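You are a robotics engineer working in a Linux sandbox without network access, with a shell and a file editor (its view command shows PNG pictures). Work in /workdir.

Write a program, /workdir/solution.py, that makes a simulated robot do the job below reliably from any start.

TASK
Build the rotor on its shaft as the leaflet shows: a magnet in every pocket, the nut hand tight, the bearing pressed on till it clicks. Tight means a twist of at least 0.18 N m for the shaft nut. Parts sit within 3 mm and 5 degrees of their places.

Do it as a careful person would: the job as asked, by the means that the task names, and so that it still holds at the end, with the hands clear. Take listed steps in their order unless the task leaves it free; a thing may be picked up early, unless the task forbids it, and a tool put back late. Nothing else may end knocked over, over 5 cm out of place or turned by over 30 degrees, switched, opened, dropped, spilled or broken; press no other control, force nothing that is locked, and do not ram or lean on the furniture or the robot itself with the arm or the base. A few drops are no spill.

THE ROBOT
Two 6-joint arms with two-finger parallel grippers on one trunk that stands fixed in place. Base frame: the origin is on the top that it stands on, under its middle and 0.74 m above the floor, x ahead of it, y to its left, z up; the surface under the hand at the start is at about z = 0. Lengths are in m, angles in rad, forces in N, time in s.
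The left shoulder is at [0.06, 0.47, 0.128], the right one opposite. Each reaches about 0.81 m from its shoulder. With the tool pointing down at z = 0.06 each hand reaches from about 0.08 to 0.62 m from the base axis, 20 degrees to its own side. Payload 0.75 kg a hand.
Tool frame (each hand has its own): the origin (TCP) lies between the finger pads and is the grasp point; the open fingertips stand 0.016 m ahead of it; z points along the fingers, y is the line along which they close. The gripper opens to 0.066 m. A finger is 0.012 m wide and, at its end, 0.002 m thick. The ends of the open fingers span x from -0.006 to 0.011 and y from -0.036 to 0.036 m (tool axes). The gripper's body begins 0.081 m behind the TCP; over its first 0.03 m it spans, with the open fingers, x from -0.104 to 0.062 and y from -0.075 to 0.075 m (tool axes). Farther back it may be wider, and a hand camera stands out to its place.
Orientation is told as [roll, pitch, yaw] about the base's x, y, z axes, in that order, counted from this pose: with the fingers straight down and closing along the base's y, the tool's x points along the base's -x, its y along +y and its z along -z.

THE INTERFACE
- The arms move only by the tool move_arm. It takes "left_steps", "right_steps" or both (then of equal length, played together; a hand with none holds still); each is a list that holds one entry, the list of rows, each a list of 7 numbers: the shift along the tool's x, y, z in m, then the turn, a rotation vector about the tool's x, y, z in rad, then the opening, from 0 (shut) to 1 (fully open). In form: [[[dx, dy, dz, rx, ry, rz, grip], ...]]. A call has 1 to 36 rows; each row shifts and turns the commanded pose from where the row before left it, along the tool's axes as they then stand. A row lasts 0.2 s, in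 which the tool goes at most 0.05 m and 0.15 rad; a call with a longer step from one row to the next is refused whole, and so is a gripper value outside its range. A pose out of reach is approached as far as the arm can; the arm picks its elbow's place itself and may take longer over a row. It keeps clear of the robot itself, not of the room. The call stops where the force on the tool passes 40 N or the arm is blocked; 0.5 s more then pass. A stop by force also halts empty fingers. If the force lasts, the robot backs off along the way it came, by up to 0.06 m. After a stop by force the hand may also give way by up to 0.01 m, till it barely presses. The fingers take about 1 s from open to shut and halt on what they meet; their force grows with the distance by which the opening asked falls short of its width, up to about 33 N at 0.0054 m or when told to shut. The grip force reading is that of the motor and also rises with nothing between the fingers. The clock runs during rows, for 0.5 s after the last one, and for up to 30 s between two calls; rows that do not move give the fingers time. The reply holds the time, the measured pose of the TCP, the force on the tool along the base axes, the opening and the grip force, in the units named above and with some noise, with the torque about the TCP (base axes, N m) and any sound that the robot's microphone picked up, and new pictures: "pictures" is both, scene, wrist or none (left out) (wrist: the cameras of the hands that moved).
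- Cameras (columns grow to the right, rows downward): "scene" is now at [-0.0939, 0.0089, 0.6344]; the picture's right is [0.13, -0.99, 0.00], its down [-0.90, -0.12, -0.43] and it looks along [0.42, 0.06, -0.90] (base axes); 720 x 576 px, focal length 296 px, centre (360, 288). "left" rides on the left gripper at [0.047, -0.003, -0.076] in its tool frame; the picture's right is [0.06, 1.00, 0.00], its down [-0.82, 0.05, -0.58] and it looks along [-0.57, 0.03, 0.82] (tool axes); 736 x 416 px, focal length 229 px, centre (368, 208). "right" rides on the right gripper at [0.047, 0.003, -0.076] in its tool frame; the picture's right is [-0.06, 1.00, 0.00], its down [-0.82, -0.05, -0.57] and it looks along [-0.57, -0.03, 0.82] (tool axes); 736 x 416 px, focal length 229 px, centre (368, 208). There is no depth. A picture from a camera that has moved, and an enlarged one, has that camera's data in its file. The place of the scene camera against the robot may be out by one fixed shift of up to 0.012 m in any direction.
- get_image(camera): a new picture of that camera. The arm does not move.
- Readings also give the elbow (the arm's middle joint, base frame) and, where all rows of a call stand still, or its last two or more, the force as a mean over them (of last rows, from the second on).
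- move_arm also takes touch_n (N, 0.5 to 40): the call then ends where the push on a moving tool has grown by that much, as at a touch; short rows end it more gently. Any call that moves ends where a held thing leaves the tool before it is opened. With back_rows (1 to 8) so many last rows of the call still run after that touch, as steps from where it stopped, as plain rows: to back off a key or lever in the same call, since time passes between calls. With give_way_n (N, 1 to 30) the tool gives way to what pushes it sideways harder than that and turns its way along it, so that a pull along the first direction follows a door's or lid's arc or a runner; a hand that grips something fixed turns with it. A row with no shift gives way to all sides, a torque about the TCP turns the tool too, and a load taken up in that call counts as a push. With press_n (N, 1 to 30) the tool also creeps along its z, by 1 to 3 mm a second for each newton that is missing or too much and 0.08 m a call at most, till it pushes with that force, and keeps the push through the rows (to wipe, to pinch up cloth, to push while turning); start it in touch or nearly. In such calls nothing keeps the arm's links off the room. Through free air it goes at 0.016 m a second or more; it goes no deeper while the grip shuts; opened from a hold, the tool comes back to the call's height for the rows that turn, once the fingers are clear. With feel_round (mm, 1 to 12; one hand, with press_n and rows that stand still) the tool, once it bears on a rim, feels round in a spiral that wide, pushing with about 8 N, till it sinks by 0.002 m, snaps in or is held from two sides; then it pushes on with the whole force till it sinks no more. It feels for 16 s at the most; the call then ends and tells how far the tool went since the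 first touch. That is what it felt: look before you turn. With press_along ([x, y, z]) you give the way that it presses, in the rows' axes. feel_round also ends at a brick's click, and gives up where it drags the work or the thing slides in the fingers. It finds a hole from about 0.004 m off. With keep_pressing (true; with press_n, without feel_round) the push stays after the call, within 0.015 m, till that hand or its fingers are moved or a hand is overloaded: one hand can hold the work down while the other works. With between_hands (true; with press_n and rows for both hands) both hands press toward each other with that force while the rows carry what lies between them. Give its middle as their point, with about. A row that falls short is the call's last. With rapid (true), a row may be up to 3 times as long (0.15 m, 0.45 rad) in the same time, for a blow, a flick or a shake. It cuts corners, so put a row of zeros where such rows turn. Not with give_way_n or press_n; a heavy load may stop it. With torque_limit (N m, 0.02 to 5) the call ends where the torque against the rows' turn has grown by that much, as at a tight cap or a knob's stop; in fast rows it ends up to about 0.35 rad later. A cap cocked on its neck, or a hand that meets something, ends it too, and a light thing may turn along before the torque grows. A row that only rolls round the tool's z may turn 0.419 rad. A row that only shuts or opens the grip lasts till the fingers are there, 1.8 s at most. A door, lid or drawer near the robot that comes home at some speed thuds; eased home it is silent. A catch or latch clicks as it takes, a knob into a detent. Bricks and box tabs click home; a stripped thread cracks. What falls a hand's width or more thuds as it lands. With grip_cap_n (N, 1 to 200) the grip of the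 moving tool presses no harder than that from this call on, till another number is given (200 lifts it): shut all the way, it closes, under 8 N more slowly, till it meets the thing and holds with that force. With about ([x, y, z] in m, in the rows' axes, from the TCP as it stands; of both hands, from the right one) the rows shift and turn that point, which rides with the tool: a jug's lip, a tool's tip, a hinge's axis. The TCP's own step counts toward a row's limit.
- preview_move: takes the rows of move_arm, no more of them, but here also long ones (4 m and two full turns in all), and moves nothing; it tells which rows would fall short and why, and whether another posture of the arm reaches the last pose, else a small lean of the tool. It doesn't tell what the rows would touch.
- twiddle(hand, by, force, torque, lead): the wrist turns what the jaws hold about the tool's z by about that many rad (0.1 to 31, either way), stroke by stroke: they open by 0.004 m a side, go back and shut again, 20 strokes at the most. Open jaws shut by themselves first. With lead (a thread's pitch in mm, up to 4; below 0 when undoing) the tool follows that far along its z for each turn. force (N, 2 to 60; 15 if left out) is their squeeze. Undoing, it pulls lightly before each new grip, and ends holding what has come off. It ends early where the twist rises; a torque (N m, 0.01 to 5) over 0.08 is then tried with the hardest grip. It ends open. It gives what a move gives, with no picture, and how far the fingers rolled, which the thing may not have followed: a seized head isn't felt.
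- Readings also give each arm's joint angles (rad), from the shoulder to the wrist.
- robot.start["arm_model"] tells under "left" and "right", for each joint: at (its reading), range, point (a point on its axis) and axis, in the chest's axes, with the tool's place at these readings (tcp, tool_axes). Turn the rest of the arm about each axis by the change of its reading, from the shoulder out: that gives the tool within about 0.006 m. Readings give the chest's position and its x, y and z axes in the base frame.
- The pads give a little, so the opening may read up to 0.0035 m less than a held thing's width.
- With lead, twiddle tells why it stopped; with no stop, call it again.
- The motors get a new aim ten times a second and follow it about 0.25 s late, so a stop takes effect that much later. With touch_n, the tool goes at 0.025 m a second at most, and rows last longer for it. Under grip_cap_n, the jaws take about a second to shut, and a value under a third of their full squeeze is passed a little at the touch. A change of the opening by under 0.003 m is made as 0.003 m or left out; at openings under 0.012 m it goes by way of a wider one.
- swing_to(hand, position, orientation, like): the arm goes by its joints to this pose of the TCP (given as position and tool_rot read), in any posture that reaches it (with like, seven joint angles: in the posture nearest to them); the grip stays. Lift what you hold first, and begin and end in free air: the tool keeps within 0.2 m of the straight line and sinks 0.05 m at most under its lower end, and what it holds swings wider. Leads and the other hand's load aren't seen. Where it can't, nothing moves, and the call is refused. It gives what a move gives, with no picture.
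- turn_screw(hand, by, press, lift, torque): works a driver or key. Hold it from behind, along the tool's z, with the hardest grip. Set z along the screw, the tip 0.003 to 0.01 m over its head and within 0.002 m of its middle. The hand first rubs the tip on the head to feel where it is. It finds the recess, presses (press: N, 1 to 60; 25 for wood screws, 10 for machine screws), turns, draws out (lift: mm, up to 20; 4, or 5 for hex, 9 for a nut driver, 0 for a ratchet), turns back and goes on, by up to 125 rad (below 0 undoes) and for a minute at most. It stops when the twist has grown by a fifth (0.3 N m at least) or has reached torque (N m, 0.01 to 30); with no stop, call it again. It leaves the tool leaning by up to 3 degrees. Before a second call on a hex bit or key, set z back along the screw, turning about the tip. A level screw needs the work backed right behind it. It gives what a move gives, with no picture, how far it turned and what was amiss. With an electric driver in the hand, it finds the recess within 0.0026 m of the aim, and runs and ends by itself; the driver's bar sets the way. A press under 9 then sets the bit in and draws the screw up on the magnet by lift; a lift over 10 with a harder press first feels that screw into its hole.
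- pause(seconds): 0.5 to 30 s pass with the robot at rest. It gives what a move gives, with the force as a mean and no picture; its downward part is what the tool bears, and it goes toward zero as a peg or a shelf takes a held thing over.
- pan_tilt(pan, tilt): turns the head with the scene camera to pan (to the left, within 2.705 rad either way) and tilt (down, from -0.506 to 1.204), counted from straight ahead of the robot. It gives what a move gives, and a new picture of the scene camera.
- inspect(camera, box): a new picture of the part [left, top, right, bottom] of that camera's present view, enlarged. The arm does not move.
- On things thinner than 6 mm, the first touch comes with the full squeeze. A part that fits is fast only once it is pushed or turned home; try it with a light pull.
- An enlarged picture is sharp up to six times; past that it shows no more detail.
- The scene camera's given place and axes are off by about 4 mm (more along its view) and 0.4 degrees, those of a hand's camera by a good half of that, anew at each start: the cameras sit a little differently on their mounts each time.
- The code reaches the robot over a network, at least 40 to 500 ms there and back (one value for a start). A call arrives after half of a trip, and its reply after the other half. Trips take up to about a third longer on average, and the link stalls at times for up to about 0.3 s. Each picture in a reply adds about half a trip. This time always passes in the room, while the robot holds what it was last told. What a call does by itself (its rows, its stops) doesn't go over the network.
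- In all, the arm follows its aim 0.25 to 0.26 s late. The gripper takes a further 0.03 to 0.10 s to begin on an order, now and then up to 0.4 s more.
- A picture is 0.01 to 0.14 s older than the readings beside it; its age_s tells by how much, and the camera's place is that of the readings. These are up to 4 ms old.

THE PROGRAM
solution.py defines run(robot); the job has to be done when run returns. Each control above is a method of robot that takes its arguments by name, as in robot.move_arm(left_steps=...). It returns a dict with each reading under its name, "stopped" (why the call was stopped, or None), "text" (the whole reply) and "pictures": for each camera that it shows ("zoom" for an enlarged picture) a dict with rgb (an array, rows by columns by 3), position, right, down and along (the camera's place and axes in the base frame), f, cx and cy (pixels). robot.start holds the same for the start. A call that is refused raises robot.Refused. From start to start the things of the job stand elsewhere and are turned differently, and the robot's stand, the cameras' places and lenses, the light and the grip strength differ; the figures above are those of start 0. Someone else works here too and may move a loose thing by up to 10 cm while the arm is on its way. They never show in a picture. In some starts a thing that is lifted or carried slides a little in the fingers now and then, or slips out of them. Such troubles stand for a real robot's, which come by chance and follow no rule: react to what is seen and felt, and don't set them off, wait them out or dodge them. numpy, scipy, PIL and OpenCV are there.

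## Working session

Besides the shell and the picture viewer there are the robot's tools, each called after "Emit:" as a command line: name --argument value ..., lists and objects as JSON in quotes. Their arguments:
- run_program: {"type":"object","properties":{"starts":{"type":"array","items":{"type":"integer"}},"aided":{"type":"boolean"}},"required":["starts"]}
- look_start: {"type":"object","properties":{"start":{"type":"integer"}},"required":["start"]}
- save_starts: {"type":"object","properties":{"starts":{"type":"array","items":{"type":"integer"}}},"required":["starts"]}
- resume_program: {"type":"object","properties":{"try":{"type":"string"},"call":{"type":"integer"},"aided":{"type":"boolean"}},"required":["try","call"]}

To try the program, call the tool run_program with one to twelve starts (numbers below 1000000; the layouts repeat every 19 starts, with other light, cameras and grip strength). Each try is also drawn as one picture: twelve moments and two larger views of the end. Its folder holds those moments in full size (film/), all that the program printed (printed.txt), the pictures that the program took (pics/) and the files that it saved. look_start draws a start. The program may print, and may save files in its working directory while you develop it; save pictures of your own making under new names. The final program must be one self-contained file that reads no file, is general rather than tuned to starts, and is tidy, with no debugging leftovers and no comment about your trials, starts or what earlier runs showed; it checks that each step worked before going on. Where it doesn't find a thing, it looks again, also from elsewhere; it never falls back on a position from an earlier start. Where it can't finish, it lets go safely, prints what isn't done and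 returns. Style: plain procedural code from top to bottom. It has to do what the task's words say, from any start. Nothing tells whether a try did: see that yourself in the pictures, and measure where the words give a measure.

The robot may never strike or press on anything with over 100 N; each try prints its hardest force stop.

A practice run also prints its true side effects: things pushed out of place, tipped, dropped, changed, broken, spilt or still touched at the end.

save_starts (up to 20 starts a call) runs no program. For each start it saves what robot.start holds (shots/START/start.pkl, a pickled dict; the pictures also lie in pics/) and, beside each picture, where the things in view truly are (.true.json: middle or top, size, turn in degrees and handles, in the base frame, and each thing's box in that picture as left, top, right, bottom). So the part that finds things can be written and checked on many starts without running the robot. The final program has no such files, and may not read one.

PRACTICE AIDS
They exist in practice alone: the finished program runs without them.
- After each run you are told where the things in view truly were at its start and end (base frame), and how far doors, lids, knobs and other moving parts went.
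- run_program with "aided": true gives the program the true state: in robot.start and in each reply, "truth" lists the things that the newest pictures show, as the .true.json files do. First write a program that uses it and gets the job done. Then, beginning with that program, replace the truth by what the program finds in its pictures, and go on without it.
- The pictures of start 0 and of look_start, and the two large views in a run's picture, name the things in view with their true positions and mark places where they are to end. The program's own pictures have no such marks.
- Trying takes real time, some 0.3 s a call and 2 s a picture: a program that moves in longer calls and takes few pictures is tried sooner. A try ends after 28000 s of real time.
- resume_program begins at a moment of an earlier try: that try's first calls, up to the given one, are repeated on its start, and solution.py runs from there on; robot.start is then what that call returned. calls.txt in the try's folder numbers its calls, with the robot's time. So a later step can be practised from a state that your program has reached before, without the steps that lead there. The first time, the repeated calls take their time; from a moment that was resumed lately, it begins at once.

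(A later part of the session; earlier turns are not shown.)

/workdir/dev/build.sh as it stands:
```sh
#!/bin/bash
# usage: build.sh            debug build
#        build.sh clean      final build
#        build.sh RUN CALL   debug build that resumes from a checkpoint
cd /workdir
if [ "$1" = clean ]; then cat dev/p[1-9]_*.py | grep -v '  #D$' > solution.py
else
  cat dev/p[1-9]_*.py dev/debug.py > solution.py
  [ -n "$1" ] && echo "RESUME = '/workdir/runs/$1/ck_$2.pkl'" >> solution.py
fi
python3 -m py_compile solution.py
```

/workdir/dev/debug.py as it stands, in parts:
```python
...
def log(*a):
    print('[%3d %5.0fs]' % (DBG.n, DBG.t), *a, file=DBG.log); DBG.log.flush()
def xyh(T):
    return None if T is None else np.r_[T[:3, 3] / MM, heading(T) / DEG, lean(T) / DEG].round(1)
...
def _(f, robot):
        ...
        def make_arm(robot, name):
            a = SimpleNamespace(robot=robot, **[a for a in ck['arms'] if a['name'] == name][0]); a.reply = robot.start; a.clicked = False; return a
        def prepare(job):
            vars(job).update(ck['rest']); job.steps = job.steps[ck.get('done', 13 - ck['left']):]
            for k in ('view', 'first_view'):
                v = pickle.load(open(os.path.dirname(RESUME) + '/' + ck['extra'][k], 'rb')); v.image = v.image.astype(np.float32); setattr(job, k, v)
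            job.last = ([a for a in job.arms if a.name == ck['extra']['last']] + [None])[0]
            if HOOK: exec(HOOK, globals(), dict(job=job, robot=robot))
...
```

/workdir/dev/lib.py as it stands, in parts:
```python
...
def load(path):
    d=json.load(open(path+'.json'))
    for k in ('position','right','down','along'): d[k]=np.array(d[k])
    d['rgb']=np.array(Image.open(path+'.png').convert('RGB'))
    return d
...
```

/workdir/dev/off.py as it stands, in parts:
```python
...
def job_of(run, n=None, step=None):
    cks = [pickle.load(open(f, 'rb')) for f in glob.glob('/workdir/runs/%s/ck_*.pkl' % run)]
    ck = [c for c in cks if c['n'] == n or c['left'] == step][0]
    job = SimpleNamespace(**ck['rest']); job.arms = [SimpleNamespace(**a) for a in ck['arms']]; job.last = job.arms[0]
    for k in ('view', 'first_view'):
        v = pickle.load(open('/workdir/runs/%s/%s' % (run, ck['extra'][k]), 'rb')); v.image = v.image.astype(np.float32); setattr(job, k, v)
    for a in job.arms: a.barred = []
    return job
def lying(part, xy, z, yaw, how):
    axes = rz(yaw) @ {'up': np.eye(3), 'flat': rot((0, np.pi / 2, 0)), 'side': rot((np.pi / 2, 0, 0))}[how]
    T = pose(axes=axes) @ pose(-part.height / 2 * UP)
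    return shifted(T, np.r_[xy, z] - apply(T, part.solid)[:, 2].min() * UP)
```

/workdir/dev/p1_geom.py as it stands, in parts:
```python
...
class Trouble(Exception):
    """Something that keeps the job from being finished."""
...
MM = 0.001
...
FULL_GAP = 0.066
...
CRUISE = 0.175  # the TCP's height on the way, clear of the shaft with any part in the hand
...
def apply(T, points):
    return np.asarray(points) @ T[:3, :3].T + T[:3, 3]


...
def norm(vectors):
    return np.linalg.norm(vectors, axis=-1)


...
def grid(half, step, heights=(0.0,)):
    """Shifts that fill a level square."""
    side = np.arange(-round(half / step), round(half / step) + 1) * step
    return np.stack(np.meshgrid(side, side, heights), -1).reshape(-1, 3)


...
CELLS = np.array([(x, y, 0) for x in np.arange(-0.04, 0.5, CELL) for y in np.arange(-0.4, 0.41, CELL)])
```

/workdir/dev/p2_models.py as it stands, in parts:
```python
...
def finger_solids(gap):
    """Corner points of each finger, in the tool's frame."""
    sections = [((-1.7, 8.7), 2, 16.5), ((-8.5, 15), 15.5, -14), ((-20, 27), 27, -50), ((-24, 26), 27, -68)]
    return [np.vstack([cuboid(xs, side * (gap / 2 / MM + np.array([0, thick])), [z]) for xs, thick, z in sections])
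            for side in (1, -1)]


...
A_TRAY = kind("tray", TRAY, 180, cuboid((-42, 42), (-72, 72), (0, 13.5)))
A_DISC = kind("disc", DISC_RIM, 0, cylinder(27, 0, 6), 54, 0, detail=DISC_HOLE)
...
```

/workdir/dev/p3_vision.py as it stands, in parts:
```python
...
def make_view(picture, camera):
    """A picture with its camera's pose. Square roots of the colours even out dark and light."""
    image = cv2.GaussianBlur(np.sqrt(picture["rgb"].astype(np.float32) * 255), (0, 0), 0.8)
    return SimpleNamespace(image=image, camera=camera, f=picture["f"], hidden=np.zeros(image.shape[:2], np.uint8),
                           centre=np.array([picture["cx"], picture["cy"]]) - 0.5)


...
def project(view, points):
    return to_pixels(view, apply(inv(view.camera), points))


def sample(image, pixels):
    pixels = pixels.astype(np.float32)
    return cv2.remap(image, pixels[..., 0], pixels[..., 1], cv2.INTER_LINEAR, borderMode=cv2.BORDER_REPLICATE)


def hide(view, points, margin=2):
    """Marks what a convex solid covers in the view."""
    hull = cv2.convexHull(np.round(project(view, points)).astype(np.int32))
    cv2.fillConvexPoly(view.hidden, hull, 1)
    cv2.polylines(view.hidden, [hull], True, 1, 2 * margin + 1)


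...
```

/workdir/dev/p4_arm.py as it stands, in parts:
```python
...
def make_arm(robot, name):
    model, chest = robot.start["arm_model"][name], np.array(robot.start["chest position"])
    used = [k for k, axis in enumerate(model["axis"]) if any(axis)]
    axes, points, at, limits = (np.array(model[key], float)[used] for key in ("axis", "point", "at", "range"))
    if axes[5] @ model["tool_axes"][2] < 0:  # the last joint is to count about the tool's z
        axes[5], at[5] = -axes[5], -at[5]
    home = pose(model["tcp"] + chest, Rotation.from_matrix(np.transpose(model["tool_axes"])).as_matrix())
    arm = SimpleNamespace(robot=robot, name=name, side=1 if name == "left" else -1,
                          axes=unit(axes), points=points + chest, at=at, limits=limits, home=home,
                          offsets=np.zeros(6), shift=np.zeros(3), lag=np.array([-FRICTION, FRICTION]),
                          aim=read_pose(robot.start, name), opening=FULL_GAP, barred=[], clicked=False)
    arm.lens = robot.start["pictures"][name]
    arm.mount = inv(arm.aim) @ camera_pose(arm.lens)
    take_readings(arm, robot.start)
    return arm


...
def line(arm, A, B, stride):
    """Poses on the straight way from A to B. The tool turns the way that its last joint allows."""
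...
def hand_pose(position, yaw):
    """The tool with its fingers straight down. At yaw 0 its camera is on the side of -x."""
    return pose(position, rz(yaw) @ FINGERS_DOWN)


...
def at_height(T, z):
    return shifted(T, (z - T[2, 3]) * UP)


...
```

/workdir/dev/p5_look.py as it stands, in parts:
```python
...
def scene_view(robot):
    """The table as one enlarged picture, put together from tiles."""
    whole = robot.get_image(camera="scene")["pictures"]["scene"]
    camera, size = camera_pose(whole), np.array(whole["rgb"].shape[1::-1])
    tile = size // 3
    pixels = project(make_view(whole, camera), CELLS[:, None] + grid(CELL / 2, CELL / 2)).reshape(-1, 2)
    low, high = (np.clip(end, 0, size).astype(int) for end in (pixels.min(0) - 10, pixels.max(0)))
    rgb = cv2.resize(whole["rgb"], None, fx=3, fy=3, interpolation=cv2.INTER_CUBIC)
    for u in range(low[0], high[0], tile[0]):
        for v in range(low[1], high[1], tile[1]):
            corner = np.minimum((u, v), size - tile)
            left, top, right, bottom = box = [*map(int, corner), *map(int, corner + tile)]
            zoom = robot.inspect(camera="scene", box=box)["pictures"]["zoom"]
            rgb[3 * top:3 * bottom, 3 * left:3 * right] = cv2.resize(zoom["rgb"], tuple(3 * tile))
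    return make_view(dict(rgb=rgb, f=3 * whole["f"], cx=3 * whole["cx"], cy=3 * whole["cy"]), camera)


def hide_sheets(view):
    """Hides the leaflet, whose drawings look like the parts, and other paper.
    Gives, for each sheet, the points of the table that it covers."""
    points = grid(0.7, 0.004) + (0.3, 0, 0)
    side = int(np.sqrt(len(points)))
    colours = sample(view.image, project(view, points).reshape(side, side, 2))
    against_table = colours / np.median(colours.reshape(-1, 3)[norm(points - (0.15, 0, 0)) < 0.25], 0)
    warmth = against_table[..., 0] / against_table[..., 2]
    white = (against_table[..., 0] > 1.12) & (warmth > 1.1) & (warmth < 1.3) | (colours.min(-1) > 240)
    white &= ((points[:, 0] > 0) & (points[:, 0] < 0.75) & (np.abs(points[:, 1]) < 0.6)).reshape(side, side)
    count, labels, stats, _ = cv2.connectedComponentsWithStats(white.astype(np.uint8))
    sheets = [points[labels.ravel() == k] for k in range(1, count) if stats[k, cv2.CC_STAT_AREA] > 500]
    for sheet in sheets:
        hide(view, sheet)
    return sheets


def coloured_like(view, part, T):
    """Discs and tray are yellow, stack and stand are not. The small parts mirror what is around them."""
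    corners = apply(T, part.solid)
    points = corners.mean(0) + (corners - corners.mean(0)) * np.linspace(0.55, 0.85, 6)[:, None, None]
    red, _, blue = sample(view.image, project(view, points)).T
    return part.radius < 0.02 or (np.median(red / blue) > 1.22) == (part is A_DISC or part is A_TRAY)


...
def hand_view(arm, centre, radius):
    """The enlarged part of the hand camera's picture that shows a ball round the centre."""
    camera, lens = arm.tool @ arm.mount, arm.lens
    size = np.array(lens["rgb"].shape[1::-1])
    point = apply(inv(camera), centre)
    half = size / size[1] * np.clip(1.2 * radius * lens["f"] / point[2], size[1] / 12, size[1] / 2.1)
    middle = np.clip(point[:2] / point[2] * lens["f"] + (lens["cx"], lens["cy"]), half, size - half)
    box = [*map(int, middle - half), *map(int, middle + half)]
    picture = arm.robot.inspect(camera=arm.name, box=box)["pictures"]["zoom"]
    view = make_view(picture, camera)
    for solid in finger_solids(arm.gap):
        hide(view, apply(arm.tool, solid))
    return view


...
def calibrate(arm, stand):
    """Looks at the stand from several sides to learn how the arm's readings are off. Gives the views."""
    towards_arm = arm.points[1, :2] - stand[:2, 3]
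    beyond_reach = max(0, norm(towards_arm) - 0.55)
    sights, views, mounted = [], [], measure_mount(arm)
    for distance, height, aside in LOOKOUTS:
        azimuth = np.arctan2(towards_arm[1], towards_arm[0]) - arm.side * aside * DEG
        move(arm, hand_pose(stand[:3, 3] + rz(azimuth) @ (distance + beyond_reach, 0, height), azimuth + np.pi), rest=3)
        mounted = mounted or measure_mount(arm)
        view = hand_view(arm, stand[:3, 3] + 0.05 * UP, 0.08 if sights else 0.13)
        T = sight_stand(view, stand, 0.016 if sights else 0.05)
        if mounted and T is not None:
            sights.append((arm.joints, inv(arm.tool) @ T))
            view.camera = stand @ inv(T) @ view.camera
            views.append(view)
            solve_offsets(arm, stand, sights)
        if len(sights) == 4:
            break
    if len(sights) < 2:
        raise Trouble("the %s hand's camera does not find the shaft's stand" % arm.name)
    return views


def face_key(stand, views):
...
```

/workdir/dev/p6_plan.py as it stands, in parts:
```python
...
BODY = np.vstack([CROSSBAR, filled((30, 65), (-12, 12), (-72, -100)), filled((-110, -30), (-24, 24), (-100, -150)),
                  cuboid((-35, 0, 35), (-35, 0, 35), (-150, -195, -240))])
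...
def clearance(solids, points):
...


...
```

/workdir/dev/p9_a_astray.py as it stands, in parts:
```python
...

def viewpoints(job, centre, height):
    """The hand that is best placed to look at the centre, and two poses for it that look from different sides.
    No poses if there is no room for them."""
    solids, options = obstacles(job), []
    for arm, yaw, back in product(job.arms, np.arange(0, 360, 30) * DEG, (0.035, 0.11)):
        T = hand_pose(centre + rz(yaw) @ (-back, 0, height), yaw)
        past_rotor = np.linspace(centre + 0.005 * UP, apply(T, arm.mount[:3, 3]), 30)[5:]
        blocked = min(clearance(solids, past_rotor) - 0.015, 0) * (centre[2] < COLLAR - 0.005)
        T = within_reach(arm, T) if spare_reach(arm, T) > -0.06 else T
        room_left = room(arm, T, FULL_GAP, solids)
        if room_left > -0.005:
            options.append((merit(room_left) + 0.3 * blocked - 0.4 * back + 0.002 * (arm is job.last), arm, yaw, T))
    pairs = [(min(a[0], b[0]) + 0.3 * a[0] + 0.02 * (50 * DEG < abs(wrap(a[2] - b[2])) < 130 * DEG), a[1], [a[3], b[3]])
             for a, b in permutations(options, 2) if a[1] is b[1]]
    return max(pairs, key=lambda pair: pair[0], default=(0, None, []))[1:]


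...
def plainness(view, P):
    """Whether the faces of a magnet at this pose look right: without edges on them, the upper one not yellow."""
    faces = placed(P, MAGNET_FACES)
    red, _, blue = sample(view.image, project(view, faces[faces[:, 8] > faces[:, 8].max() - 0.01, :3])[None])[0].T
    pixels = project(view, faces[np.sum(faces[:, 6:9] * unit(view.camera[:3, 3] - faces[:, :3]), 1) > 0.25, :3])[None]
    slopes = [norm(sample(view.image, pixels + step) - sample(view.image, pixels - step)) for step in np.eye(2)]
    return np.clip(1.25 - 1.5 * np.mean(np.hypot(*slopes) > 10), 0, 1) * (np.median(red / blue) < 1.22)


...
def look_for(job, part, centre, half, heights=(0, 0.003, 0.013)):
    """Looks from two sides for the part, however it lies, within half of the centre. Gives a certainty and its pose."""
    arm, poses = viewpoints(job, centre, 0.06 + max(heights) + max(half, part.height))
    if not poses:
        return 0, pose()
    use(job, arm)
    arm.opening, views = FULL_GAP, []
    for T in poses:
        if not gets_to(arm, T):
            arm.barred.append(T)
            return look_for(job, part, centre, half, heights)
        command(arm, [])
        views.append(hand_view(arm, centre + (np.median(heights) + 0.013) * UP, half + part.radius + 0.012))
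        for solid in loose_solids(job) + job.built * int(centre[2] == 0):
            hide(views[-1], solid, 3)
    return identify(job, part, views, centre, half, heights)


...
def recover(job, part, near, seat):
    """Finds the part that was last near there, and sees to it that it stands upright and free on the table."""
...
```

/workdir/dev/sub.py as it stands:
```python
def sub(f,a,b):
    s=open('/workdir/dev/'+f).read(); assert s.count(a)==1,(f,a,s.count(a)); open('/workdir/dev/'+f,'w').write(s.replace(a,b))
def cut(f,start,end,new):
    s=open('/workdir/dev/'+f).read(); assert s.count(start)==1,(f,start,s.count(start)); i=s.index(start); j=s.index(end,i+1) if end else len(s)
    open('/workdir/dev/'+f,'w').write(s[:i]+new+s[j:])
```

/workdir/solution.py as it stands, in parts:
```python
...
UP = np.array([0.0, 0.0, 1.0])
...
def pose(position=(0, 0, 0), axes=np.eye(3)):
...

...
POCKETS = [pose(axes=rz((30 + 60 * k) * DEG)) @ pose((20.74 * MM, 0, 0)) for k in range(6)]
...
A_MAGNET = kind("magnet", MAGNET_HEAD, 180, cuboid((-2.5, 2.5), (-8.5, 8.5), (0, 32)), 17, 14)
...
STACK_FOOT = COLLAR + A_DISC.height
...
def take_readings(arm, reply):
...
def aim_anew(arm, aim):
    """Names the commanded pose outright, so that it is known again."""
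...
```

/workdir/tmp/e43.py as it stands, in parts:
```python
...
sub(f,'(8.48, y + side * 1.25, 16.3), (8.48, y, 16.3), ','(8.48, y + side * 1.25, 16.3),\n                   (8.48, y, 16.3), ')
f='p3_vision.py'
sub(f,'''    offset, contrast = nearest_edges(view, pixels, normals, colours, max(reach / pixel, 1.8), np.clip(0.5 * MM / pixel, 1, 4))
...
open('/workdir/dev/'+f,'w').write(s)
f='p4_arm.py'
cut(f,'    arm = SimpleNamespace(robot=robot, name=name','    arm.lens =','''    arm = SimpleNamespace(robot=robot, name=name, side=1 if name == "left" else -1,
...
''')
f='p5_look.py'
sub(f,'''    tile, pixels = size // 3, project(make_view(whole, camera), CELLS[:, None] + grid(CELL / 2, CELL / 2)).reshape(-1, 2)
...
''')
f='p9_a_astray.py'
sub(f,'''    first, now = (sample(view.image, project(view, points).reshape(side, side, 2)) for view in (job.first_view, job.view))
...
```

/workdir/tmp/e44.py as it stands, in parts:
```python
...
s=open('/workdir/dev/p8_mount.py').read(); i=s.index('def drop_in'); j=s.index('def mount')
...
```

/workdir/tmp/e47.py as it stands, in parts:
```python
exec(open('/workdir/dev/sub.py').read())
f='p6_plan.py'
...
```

```bash
cd /workdir; python3 - <<'EOF'
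exec(open('/workdir/dev/sub.py').read())
sub('p3_vision.py','''def hide(view, points, margin=2):''','''def warmth(colours):
    return np.median(colours[..., 0] / (colours[..., 2] + 1))


def warmth_at(view, points):
    """How much redder than the table the view is at these points, whatever its camera's colour cast."""
    return warmth(sample(view.image, project(view, points.reshape(1, -1, 3)))) / view.cast


def hide(view, points, margin=2):''')
sub('p3_vision.py','''                           centre=np.array([picture["cx"], picture["cy"]]) - 0.5)''','''                           centre=np.array([picture["cx"], picture["cy"]]) - 0.5, cast=1.0)''')
sub('p5_look.py','''    return make_view(dict(rgb=rgb, f=3 * whole["f"], cx=3 * whole["cx"], cy=3 * whole["cy"]), camera)
''','''    view = make_view(dict(rgb=rgb, f=3 * whole["f"], cx=3 * whole["cx"], cy=3 * whole["cy"]), camera)
    view.cast = warmth_at(view, grid(0.2, 0.01) + (0.15, 0, 0))
    return view
''')
sub('p5_look.py','''    warmth = against_table[..., 0] / against_table[..., 2]
    white = (against_table[..., 0] > 1.12) & (warmth > 1.1) & (warmth < 1.3) | (colours.min(-1) > 240)''','''    tint = against_table[..., 0] / against_table[..., 2]
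    white = (against_table[..., 0] > 1.12) & (tint > 1.1) & (tint < 1.3) | (colours.min(-1) > 240)''')
sub('p5_look.py','''    red, _, blue = sample(view.image, project(view, points)).T
    return part.radius < 0.02 or (np.median(red / blue) > 1.22) == (part is A_DISC or part is A_TRAY)''','''    return part.radius < 0.02 or (warmth_at(view, points) > 1.31) == (part is A_DISC or part is A_TRAY)''')
sub('p5_look.py','''    view = make_view(picture, camera)
    for solid in finger_solids(arm.gap):''','''    view = make_view(picture, camera)
    view.cast = arm.cast
    for solid in finger_solids(arm.gap):''')
sub('p5_look.py','''        raise Trouble("the %s hand's camera does not find the shaft's stand" % arm.name)
''','''        raise Trouble("the %s hand's camera does not find the shaft's stand" % arm.name)
    arm.cast = np.median([warmth(view.image[view.hidden == 0]) for view in views])
    log('cast', arm.name, arm.cast)  #D
''')
sub('p4_arm.py','opening=FULL_GAP, barred=[], clicked=False)','opening=FULL_GAP, barred=[], clicked=False, cast=1.0)')
sub('p9_a_astray.py','''    red, _, blue = sample(view.image, project(view, faces[faces[:, 8] > faces[:, 8].max() - 0.01, :3])[None])[0].T
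''','''    upper_face = faces[faces[:, 8] > faces[:, 8].max() - 0.01, :3]
''')
sub('p9_a_astray.py','(np.median(red / blue) < 1.22)','(warmth_at(view, upper_face) < 1.45)')
sub('debug.py',"a.reply = robot.start; a.clicked = False; return a","a.reply = robot.start; a.clicked = False; a.cast = getattr(a, 'cast', 0.87); return a")
sub('debug.py',"v.image = v.image.astype(np.float32); setattr(job, k, v)","v.image = v.image.astype(np.float32); v.cast = getattr(v, 'cast', 0.89); setattr(job, k, v)")
EOF
grep -n '1\.22' dev/p*.py; cat > /tmp/leaf.py <<'EOF'
exec(open('/workdir/dev/off.py').read())
M=pickle.load(open('/workdir/runs/054_start1035/meta.pkl','rb'))
print([t for t in M[10]['truth'] if 'leaflet' in t['name']])
job=job_of('054_start1035',291)
sheets=[ConvexHull(np.vstack([s, s+(0.07,0,0.27)])).equations for s in job.sheets]
print([ (s.min(0),s.max(0)) for s in job.sheets])
near=job.stand[:3,3]; last={}
for cell in sorted([c for c in CELLS if 0.14<min(norm(c-a.points[0]) for a in job.arms)<0.66],key=lambda c:norm(c-near)):
    arm,poses=viewpoints(job,cell,0.06+0.013+0.08)
    if not poses: print(cell,'none'); continue
    job.last=arm
    for o in job.arms:
        if o is not arm: last[o.name]=hand_pose((0.27,0.44*o.side,0.22),0)
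    out=[]
    for T in poses:
        A=last.get(arm.name,hand_pose((0.27,0.44*arm.side,0.22),0)); last[arm.name]=T
        way=line(arm,at_height(A,max(CRUISE,A[2,3])),at_height(T,max(CRUISE,T[2,3])),0.02)
        out.append('%s end %.0f way %.0f'%(xyh(T)[:4],clearance(sheets,apply(T,np.vstack([BODY,*finger_solids(FULL_GAP)])))/MM,min(clearance(sheets,apply(P,np.vstack([BODY,*finger_solids(FULL_GAP)]))) for P in way)/MM))
    print(cell,arm.name,out)
EOF
python3 /tmp/leaf.py
```

```text
[{'name': 'rotor leaflet', 'centre': [0.412, -0.137, 0.133], 'size': [0.42, 0.193, 0.265], 'yaw': -83.0, 'tilt': 0, 'foot_top_z': [0.0, 0.265]}]
[(array([ 0.31, -0.52,  0.  ]), array([0.75, 0.12, 0.  ])), (array([0.27, 0.3 , 0.  ]), array([0.59, 0.54, 0.  ]))]
[ 0.12 -0.08  0.  ] right ['[ 137.5 -110.3  153.     0. ] end 158 way 66', '[ 102.5 -110.3  153.     0. ] end 193 way 168']
[ 0.28 -0.08  0.  ] right ['[ 262.5 -110.3  153.     0. ] end 39 way 45', '[249.7 -62.5 153.    0. ] end 32 way 24']
[0.12 0.08 0.  ] right ['[102.5  49.7 153.    0. ] end 177 way 43', '[137.5  49.7 153.    0. ] end 142 way 148']
[0.28 0.08 0.  ] left ['[262.5 110.3 153.    0. ] end 37 way 10', '[249.7  62.5 153.    0. ] end 37 way 13']
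[ 0.12 -0.24  0.  ] right ['[  89.7 -222.5  153.     0. ] end 202 way 80', '[ 120. -275.  153.    0.] end 196 way 188']
[-0.04 -0.08  0.  ] right ['[ -40. -190.  153.    0.] end 342 way 216', '[  55.3 -135.   153.     0. ] end 250 way 255']
[ 0.28 -0.24  0.  ] right ['[ 262.5 -270.3  153.     0. ] end 56 way 61', '[ 249.7 -222.5  153.     0. ] end 48 way 40']
[-0.04  0.08  0.  ] left ['[-40. 190. 153.   0.] end 287 way 41', '[ 55.3 135.  153.    0. ] end 206 way 211']
[-0.04 -0.24  0.  ] right ['[ -75. -240.  153.    0.] end 354 way 84', '[ -22.5 -270.3  153.     0. ] end 329 way 334']
[ 0.44 -0.08  0.  ] none
[0.12 0.24 0.  ] left ['[ 89.7 222.5 153.    0. ] end 136 way 35', '[120. 275. 153.   0.] end 132 way 125']
[0.44 0.08 0.  ] left ['[440. 190. 153.   0.] end 4 way 5', '[385.  175.3 153.    0. ] end -2 way 5']
[0.28 0.24 0.  ] left ['[245. 240. 153.   0.] end 49 way 11', '[280. 205. 153.   0.] end 33 way 15']
[ 0.44 -0.24  0.  ] none
[-0.04  0.24  0.  ] left ['[-70.3 257.5 153.    0. ] end 291 way 45', '[-22.5 270.3 153.    0. ] end 262 way 268']
[ 0.28 -0.4   0.  ] right ['[ 297.5 -430.3  153.     0. ] end 57 way 54', '[ 245. -400.  153.    0.] end 62 way 58']
[0.44 0.24 0.  ] left ['[409.7 222.5 153.    0. ] end 14 way -24', '[457.5 209.7 153.    0. ] end 2 way 5']
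[-0.04 -0.4   0.  ] right ['[ -57.5 -369.7  153.     0. ] end 372 way 77', '[ -75. -400.  153.    0.] end 370 way 374']
[ 0.44 -0.4   0.  ] right ['[ 440. -510.  153.    0.] end 19 way 21', '[ 344.7 -455.   153.     0. ] end 13 way 10']
[0.28 0.4  0.  ] left ['[280. 290. 153.   0.] end 0 way -7', '[184.7 345.  153.    0. ] end 47 way 5']
[-0.04  0.4   0.  ] left ['[-75. 400. 153.   0.] end 294 way 69', '[-57.5 369.7 153.    0. ] end 296 way 297']
[0.44 0.4  0.  ] none
```

```bash
cd /workdir; python3 - <<'EOF'
import glob, cv2, numpy as np
fs=sorted(glob.glob('runs/066_start1054/film/*.png')); im=[cv2.imread(f,0).astype(np.float32) for f in fs]; print(im[0].shape)
ref=im[2]; h,w=ref.shape
box=lambda a:a[int(.15*h):int(.22*h),int(.46*w):int(.56*w)]
for f,a in zip(fs,im): print(f.split('/')[-1], np.round(cv2.phaseCorrelate(box(ref),box(a),cv2.createHanningWindow(box(a).shape[::-1],cv2.CV_32F))[0],2))
EOF
dev/build.sh
```

```text
(400, 640)
00_0s.png [18.08  8.45]
01_78s.png [ 0.06 -0.11]
02_126s.png [0. 0.]
03_251s.png [ 0.06 -0.11]
04_486s.png [ 0.05 -0.12]
05_719s.png [-0.  0.]
06_843s.png [ 0.05 -0.11]
07_1125s.png [-0.  0.]
08_1470s.png [ 0.07 -0.1 ]
09_1774s.png [ 0.07 -0.1 ]
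10_1969s.png [ 0.   -0.09]
11_2251s.png [1.12 0.41]
```

Emit:
run_program --starts '[1054]' --aided true

```text
start 1054: the program ran to its end; ended at 1268 s after 673 calls; force stops 0; side effects: none; picture: runs/067_start1054/film.png
truly, at the start (base frame, m): lamination stack middle [0.207, 0.169, 0.016], turned 51.0 degrees; brass end disc middle [0.115, 0.092, 0.017], turned -120.0 degrees; brass end disc middle [0.115, 0.188, 0.017], turned -40.0 degrees; magnet blank middle [0.122, -0.19, 0.02], turned -90.0 degrees; magnet blank middle [0.122, -0.24, 0.02], turned -90.0 degrees; magnet blank middle [0.122, -0.29, 0.02], turned -90.0 degrees; magnet blank middle [0.178, -0.19, 0.02], turned -90.0 degrees; magnet blank middle [0.178, -0.24, 0.02], turned -90.0 degrees; magnet blank middle [0.178, -0.29, 0.02], turned -90.0 degrees; shaft nut middle [0.259, -0.305, 0.005], turned -159.0 degrees; rotor bearing middle [0.217, 0.019, 0.005], turned 178.0 degrees; clipboard middle [0.415, 0.41, 0.009], turned -95.0 degrees; rotor leaflet middle [0.412, -0.137, 0.133], turned -83.0 degrees
truly, at the end (base frame, m): lamination stack middle [0.15, -0.05, 0.066], turned -93.0 degrees; brass end disc middle [0.15, -0.05, 0.085], turned -92.0 degrees; brass end disc middle [0.15, -0.05, 0.047], turned -91.0 degrees; shaft nut middle [0.15, -0.05, 0.092], turned 105.0 degrees; rotor bearing middle [0.15, -0.05, 0.104], turned 168.0 degrees; clipboard middle [0.415, 0.41, 0.009], turned -95.0 degrees; rotor leaflet middle [0.412, -0.137, 0.133], turned -83.0 degrees
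The nut is tightened with 0.34 N m.
The bearing is home, with a click.
```

```bash
cd /workdir; grep -E 'SLIPPED|fetch|put at|look_for|>>|=====|TROUBLE|cast' runs/067_start1054/log.txt | cut -c1-170
```

```text
[ 19    27s] cast right 1.0153058
[ 30    48s] cast left 0.89511824
[ 30    48s] ===== first disc checkpoint 30
[ 69   112s] ===== stack checkpoint 69
[109   181s] ===== magnet 1 checkpoint 109
[145   236s] ===== magnet 2 checkpoint 145
[188   302s] ===== magnet 3 checkpoint 188
[226   365s] ===== magnet 4 checkpoint 226
[244   392s]    >> move_arm ['heard: thud', 'stopped in row 5 (right hand): the held thing left the tool; the commanded pose is now the measured one']
[244   392s] SLIPPED [ 176.8  -94.1  174.3 -131.9  179.4]
[266   425s] look_for magnet [176.78 -94.14   0.  ] 0.025 0.79 [178.6 -89.   15.   55.5  90.4] [188. -76.  15.] TRUE [176 -74  15] 143.0 tilt 90
[266   425s] fetch right 0.007 [190.5 -77.8  30.6 143.5 157. ] 39.0 False [   0.     0.     0.  -128.6   89.6]
[284   467s] put at [201.8  70.7  19.3 143.2 157. ] [ 209.5   84.9    2.8 -128.6   89.6]
[307   528s] look_for magnet [199.69  73.42   0.  ] 0.025 0.76 [190.5  60.5   2.6  55.5  91.8] [200.  73.   2.] TRUE [187  75   3] 143.0 tilt 90
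[307   528s] fetch left 0.044 [208.   84.1  12.5  53.5 140. ] 29.2 True [  0.    0.    0.   51.6 179.9]
[326   571s] put at [ 209.2   84.4   32.1 -126.8  127.9] [ 200.    72.    32.  -128.4  179.9]
[390   698s] ===== magnet 5 checkpoint 390
[424   756s] ===== magnet 6 checkpoint 424
[462   816s] ===== second disc checkpoint 462
[508   897s] ===== nut checkpoint 508
[540   950s] ===== tightening the nut checkpoint 540
[612  1173s]    >> move_arm ['stopped in row 14 (right hand): the torque grew by the amount asked; the commanded pose is now the measured one']
[624  1192s] ===== bearing checkpoint 624
[668  1258s]    >> move_arm ['heard: snap']
```

```bash
cd /workdir; python3 - <<'EOF'
exec(open('/workdir/dev/sub.py').read())
sub('p9_a_astray.py','def viewpoints(job, centre, height):','def viewpoints(job, centre, height, least_room):')
sub('p9_a_astray.py','        if room_left > -0.005:\n','        if room_left > least_room:\n')
sub('p9_a_astray.py','''    arm, poses = viewpoints(job, centre, 0.06 + max(heights) + max(half, part.height))
''','''    height = 0.06 + max(heights) + max(half, part.height)
    arm, poses = viewpoints(job, centre, height, -0.005 if half < 0.05 else 0.02)
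''')
EOF
sed -i 's/viewpoints(job,cell,0.06+0.013+0.08)/viewpoints(job,cell,0.06+0.013+0.08,0.02)/' /tmp/leaf.py; python3 /tmp/leaf.py | grep -E '^\[ ?0\.(44|28)' | cut -c1-150
dev/build.sh 067_start1054 226; cat >> solution.py <<'EOF'
HOOK = '''
for a in job.arms:
    take_readings(a, robot.start); a.opening = FULL_GAP; a.aim = a.read; aim_anew(a, a.read)
job.lying['magnet'] = sorted(job.lying['magnet'], key=lambda P: P[1, 3])[:2]
job.lying['disc'] = [pose((0.199, 0.070, 0))]
recover(job, A_MAGNET, np.array([0.177, -0.094, 0.174]), job.stand @ pose(STACK_FOOT * UP) @ POCKETS[3])
'''
EOF
python3 -m py_compile solution.py
```

```text
[ 0.28 -0.08  0.  ] right ['[ 262.5 -110.3  153.     0. ] end 39 way 45', '[249.7 -62.5 153.    0. ] end 32 way 24']
[0.28 0.08 0.  ] left ['[262.5 110.3 153.    0. ] end 37 way 10', '[249.7  62.5 153.    0. ] end 37 way 13']
[ 0.28 -0.24  0.  ] right ['[ 262.5 -270.3  153.     0. ] end 56 way 61', '[ 249.7 -222.5  153.     0. ] end 48 way 40']
[ 0.44 -0.08  0.  ] none
[0.44 0.08 0.  ] none
[0.28 0.24 0.  ] left ['[245. 240. 153.   0.] end 49 way 55', '[280. 205. 153.   0.] end 33 way 15']
[ 0.44 -0.24  0.  ] none
[ 0.28 -0.4   0.  ] right ['[ 297.5 -430.3  153.     0. ] end 57 way 54', '[ 245. -400.  153.    0.] end 62 way 58']
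[0.44 0.24 0.  ] none
[ 0.44 -0.4   0.  ] none
[0.28 0.4  0.  ] none
[0.44 0.4  0.  ] none
```

Emit:
resume_program --try "066_start1054" --call 398 --aided true

```text
start 1054: the program ran to its end; ended at 1458 s after 366 calls; force stops 0; side effects: none; picture: runs/068_start1054/film.png
truly, at the start (base frame, m): lamination stack middle [0.207, 0.169, 0.016], turned 51.0 degrees; brass end disc middle [0.115, 0.092, 0.017], turned -120.0 degrees; brass end disc middle [0.115, 0.188, 0.017], turned -40.0 degrees; magnet blank middle [0.122, -0.19, 0.02], turned -90.0 degrees; magnet blank middle [0.122, -0.24, 0.02], turned -90.0 degrees; magnet blank middle [0.122, -0.29, 0.02], turned -90.0 degrees; magnet blank middle [0.178, -0.19, 0.02], turned -90.0 degrees; magnet blank middle [0.178, -0.24, 0.02], turned -90.0 degrees; magnet blank middle [0.178, -0.29, 0.02], turned -90.0 degrees; shaft nut middle [0.259, -0.305, 0.005], turned -159.0 degrees; rotor bearing middle [0.217, 0.019, 0.005], turned 178.0 degrees; clipboard middle [0.415, 0.41, 0.009], turned -95.0 degrees; rotor leaflet middle [0.412, -0.137, 0.133], turned -83.0 degrees
truly, at the end (base frame, m): lamination stack middle [0.15, -0.05, 0.066], turned -91.0 degrees; brass end disc middle [0.15, -0.05, 0.047], turned -92.0 degrees; brass end disc middle [0.15, -0.05, 0.085], turned 88.0 degrees; shaft nut middle [0.15, -0.05, 0.092], turned -32.0 degrees; rotor bearing middle [0.15, -0.05, 0.104], turned 50.0 degrees; clipboard middle [0.415, 0.41, 0.009], turned -95.0 degrees; rotor leaflet middle [0.412, -0.137, 0.133], turned -83.0 degrees
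The nut is tightened with 0.34 N m.
The bearing is home, with a click.
```

```bash
cd /workdir; grep -E 'SLIPPED|fetch|put at|look_for|>>|=====|TROUBLE|cast' runs/068_start1054/log.txt | cut -c1-170
```

```text
[245   741s] look_for magnet [177. -94.   0.] 0.025 0.80 [153.9 -83.7  17.4 -32.8  88.2] [167. -93.  18.] TRUE [154 -92  15] -126.0 tilt 90
[245   741s] fetch right 0.033 [174.6 -99.3  31.9 143.1 133. ] 24.4 True [  0.    0.    0.  -32.7   0.1]
[265   781s] put at [ 66.7 112.1  26.8 -36.3 139.2] [ 56.  120.    0.  147.3   0.1]
[278   830s] ===== magnet 4 checkpoint 278
[309   882s] ===== magnet 5 checkpoint 309
[348   948s] ===== magnet 6 checkpoint 348
[384  1003s] ===== second disc checkpoint 384
[422  1068s] ===== nut checkpoint 422
[452  1117s] ===== tightening the nut checkpoint 452
[529  1353s]    >> move_arm ['stopped in row 19 (right hand): the torque grew by the amount asked; the commanded pose is now the measured one']
[541  1372s] ===== bearing checkpoint 541
[586  1448s]    >> move_arm ['heard: snap']
```

```bash
cd /workdir; dev/build.sh clean; mkdir -p dev/old/v15; cp dev/p*.py dev/debug.py solution.py dev/old/v15/; awk 'length>120' solution.py | wc -l; dev/build.sh
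```

```text
0
```

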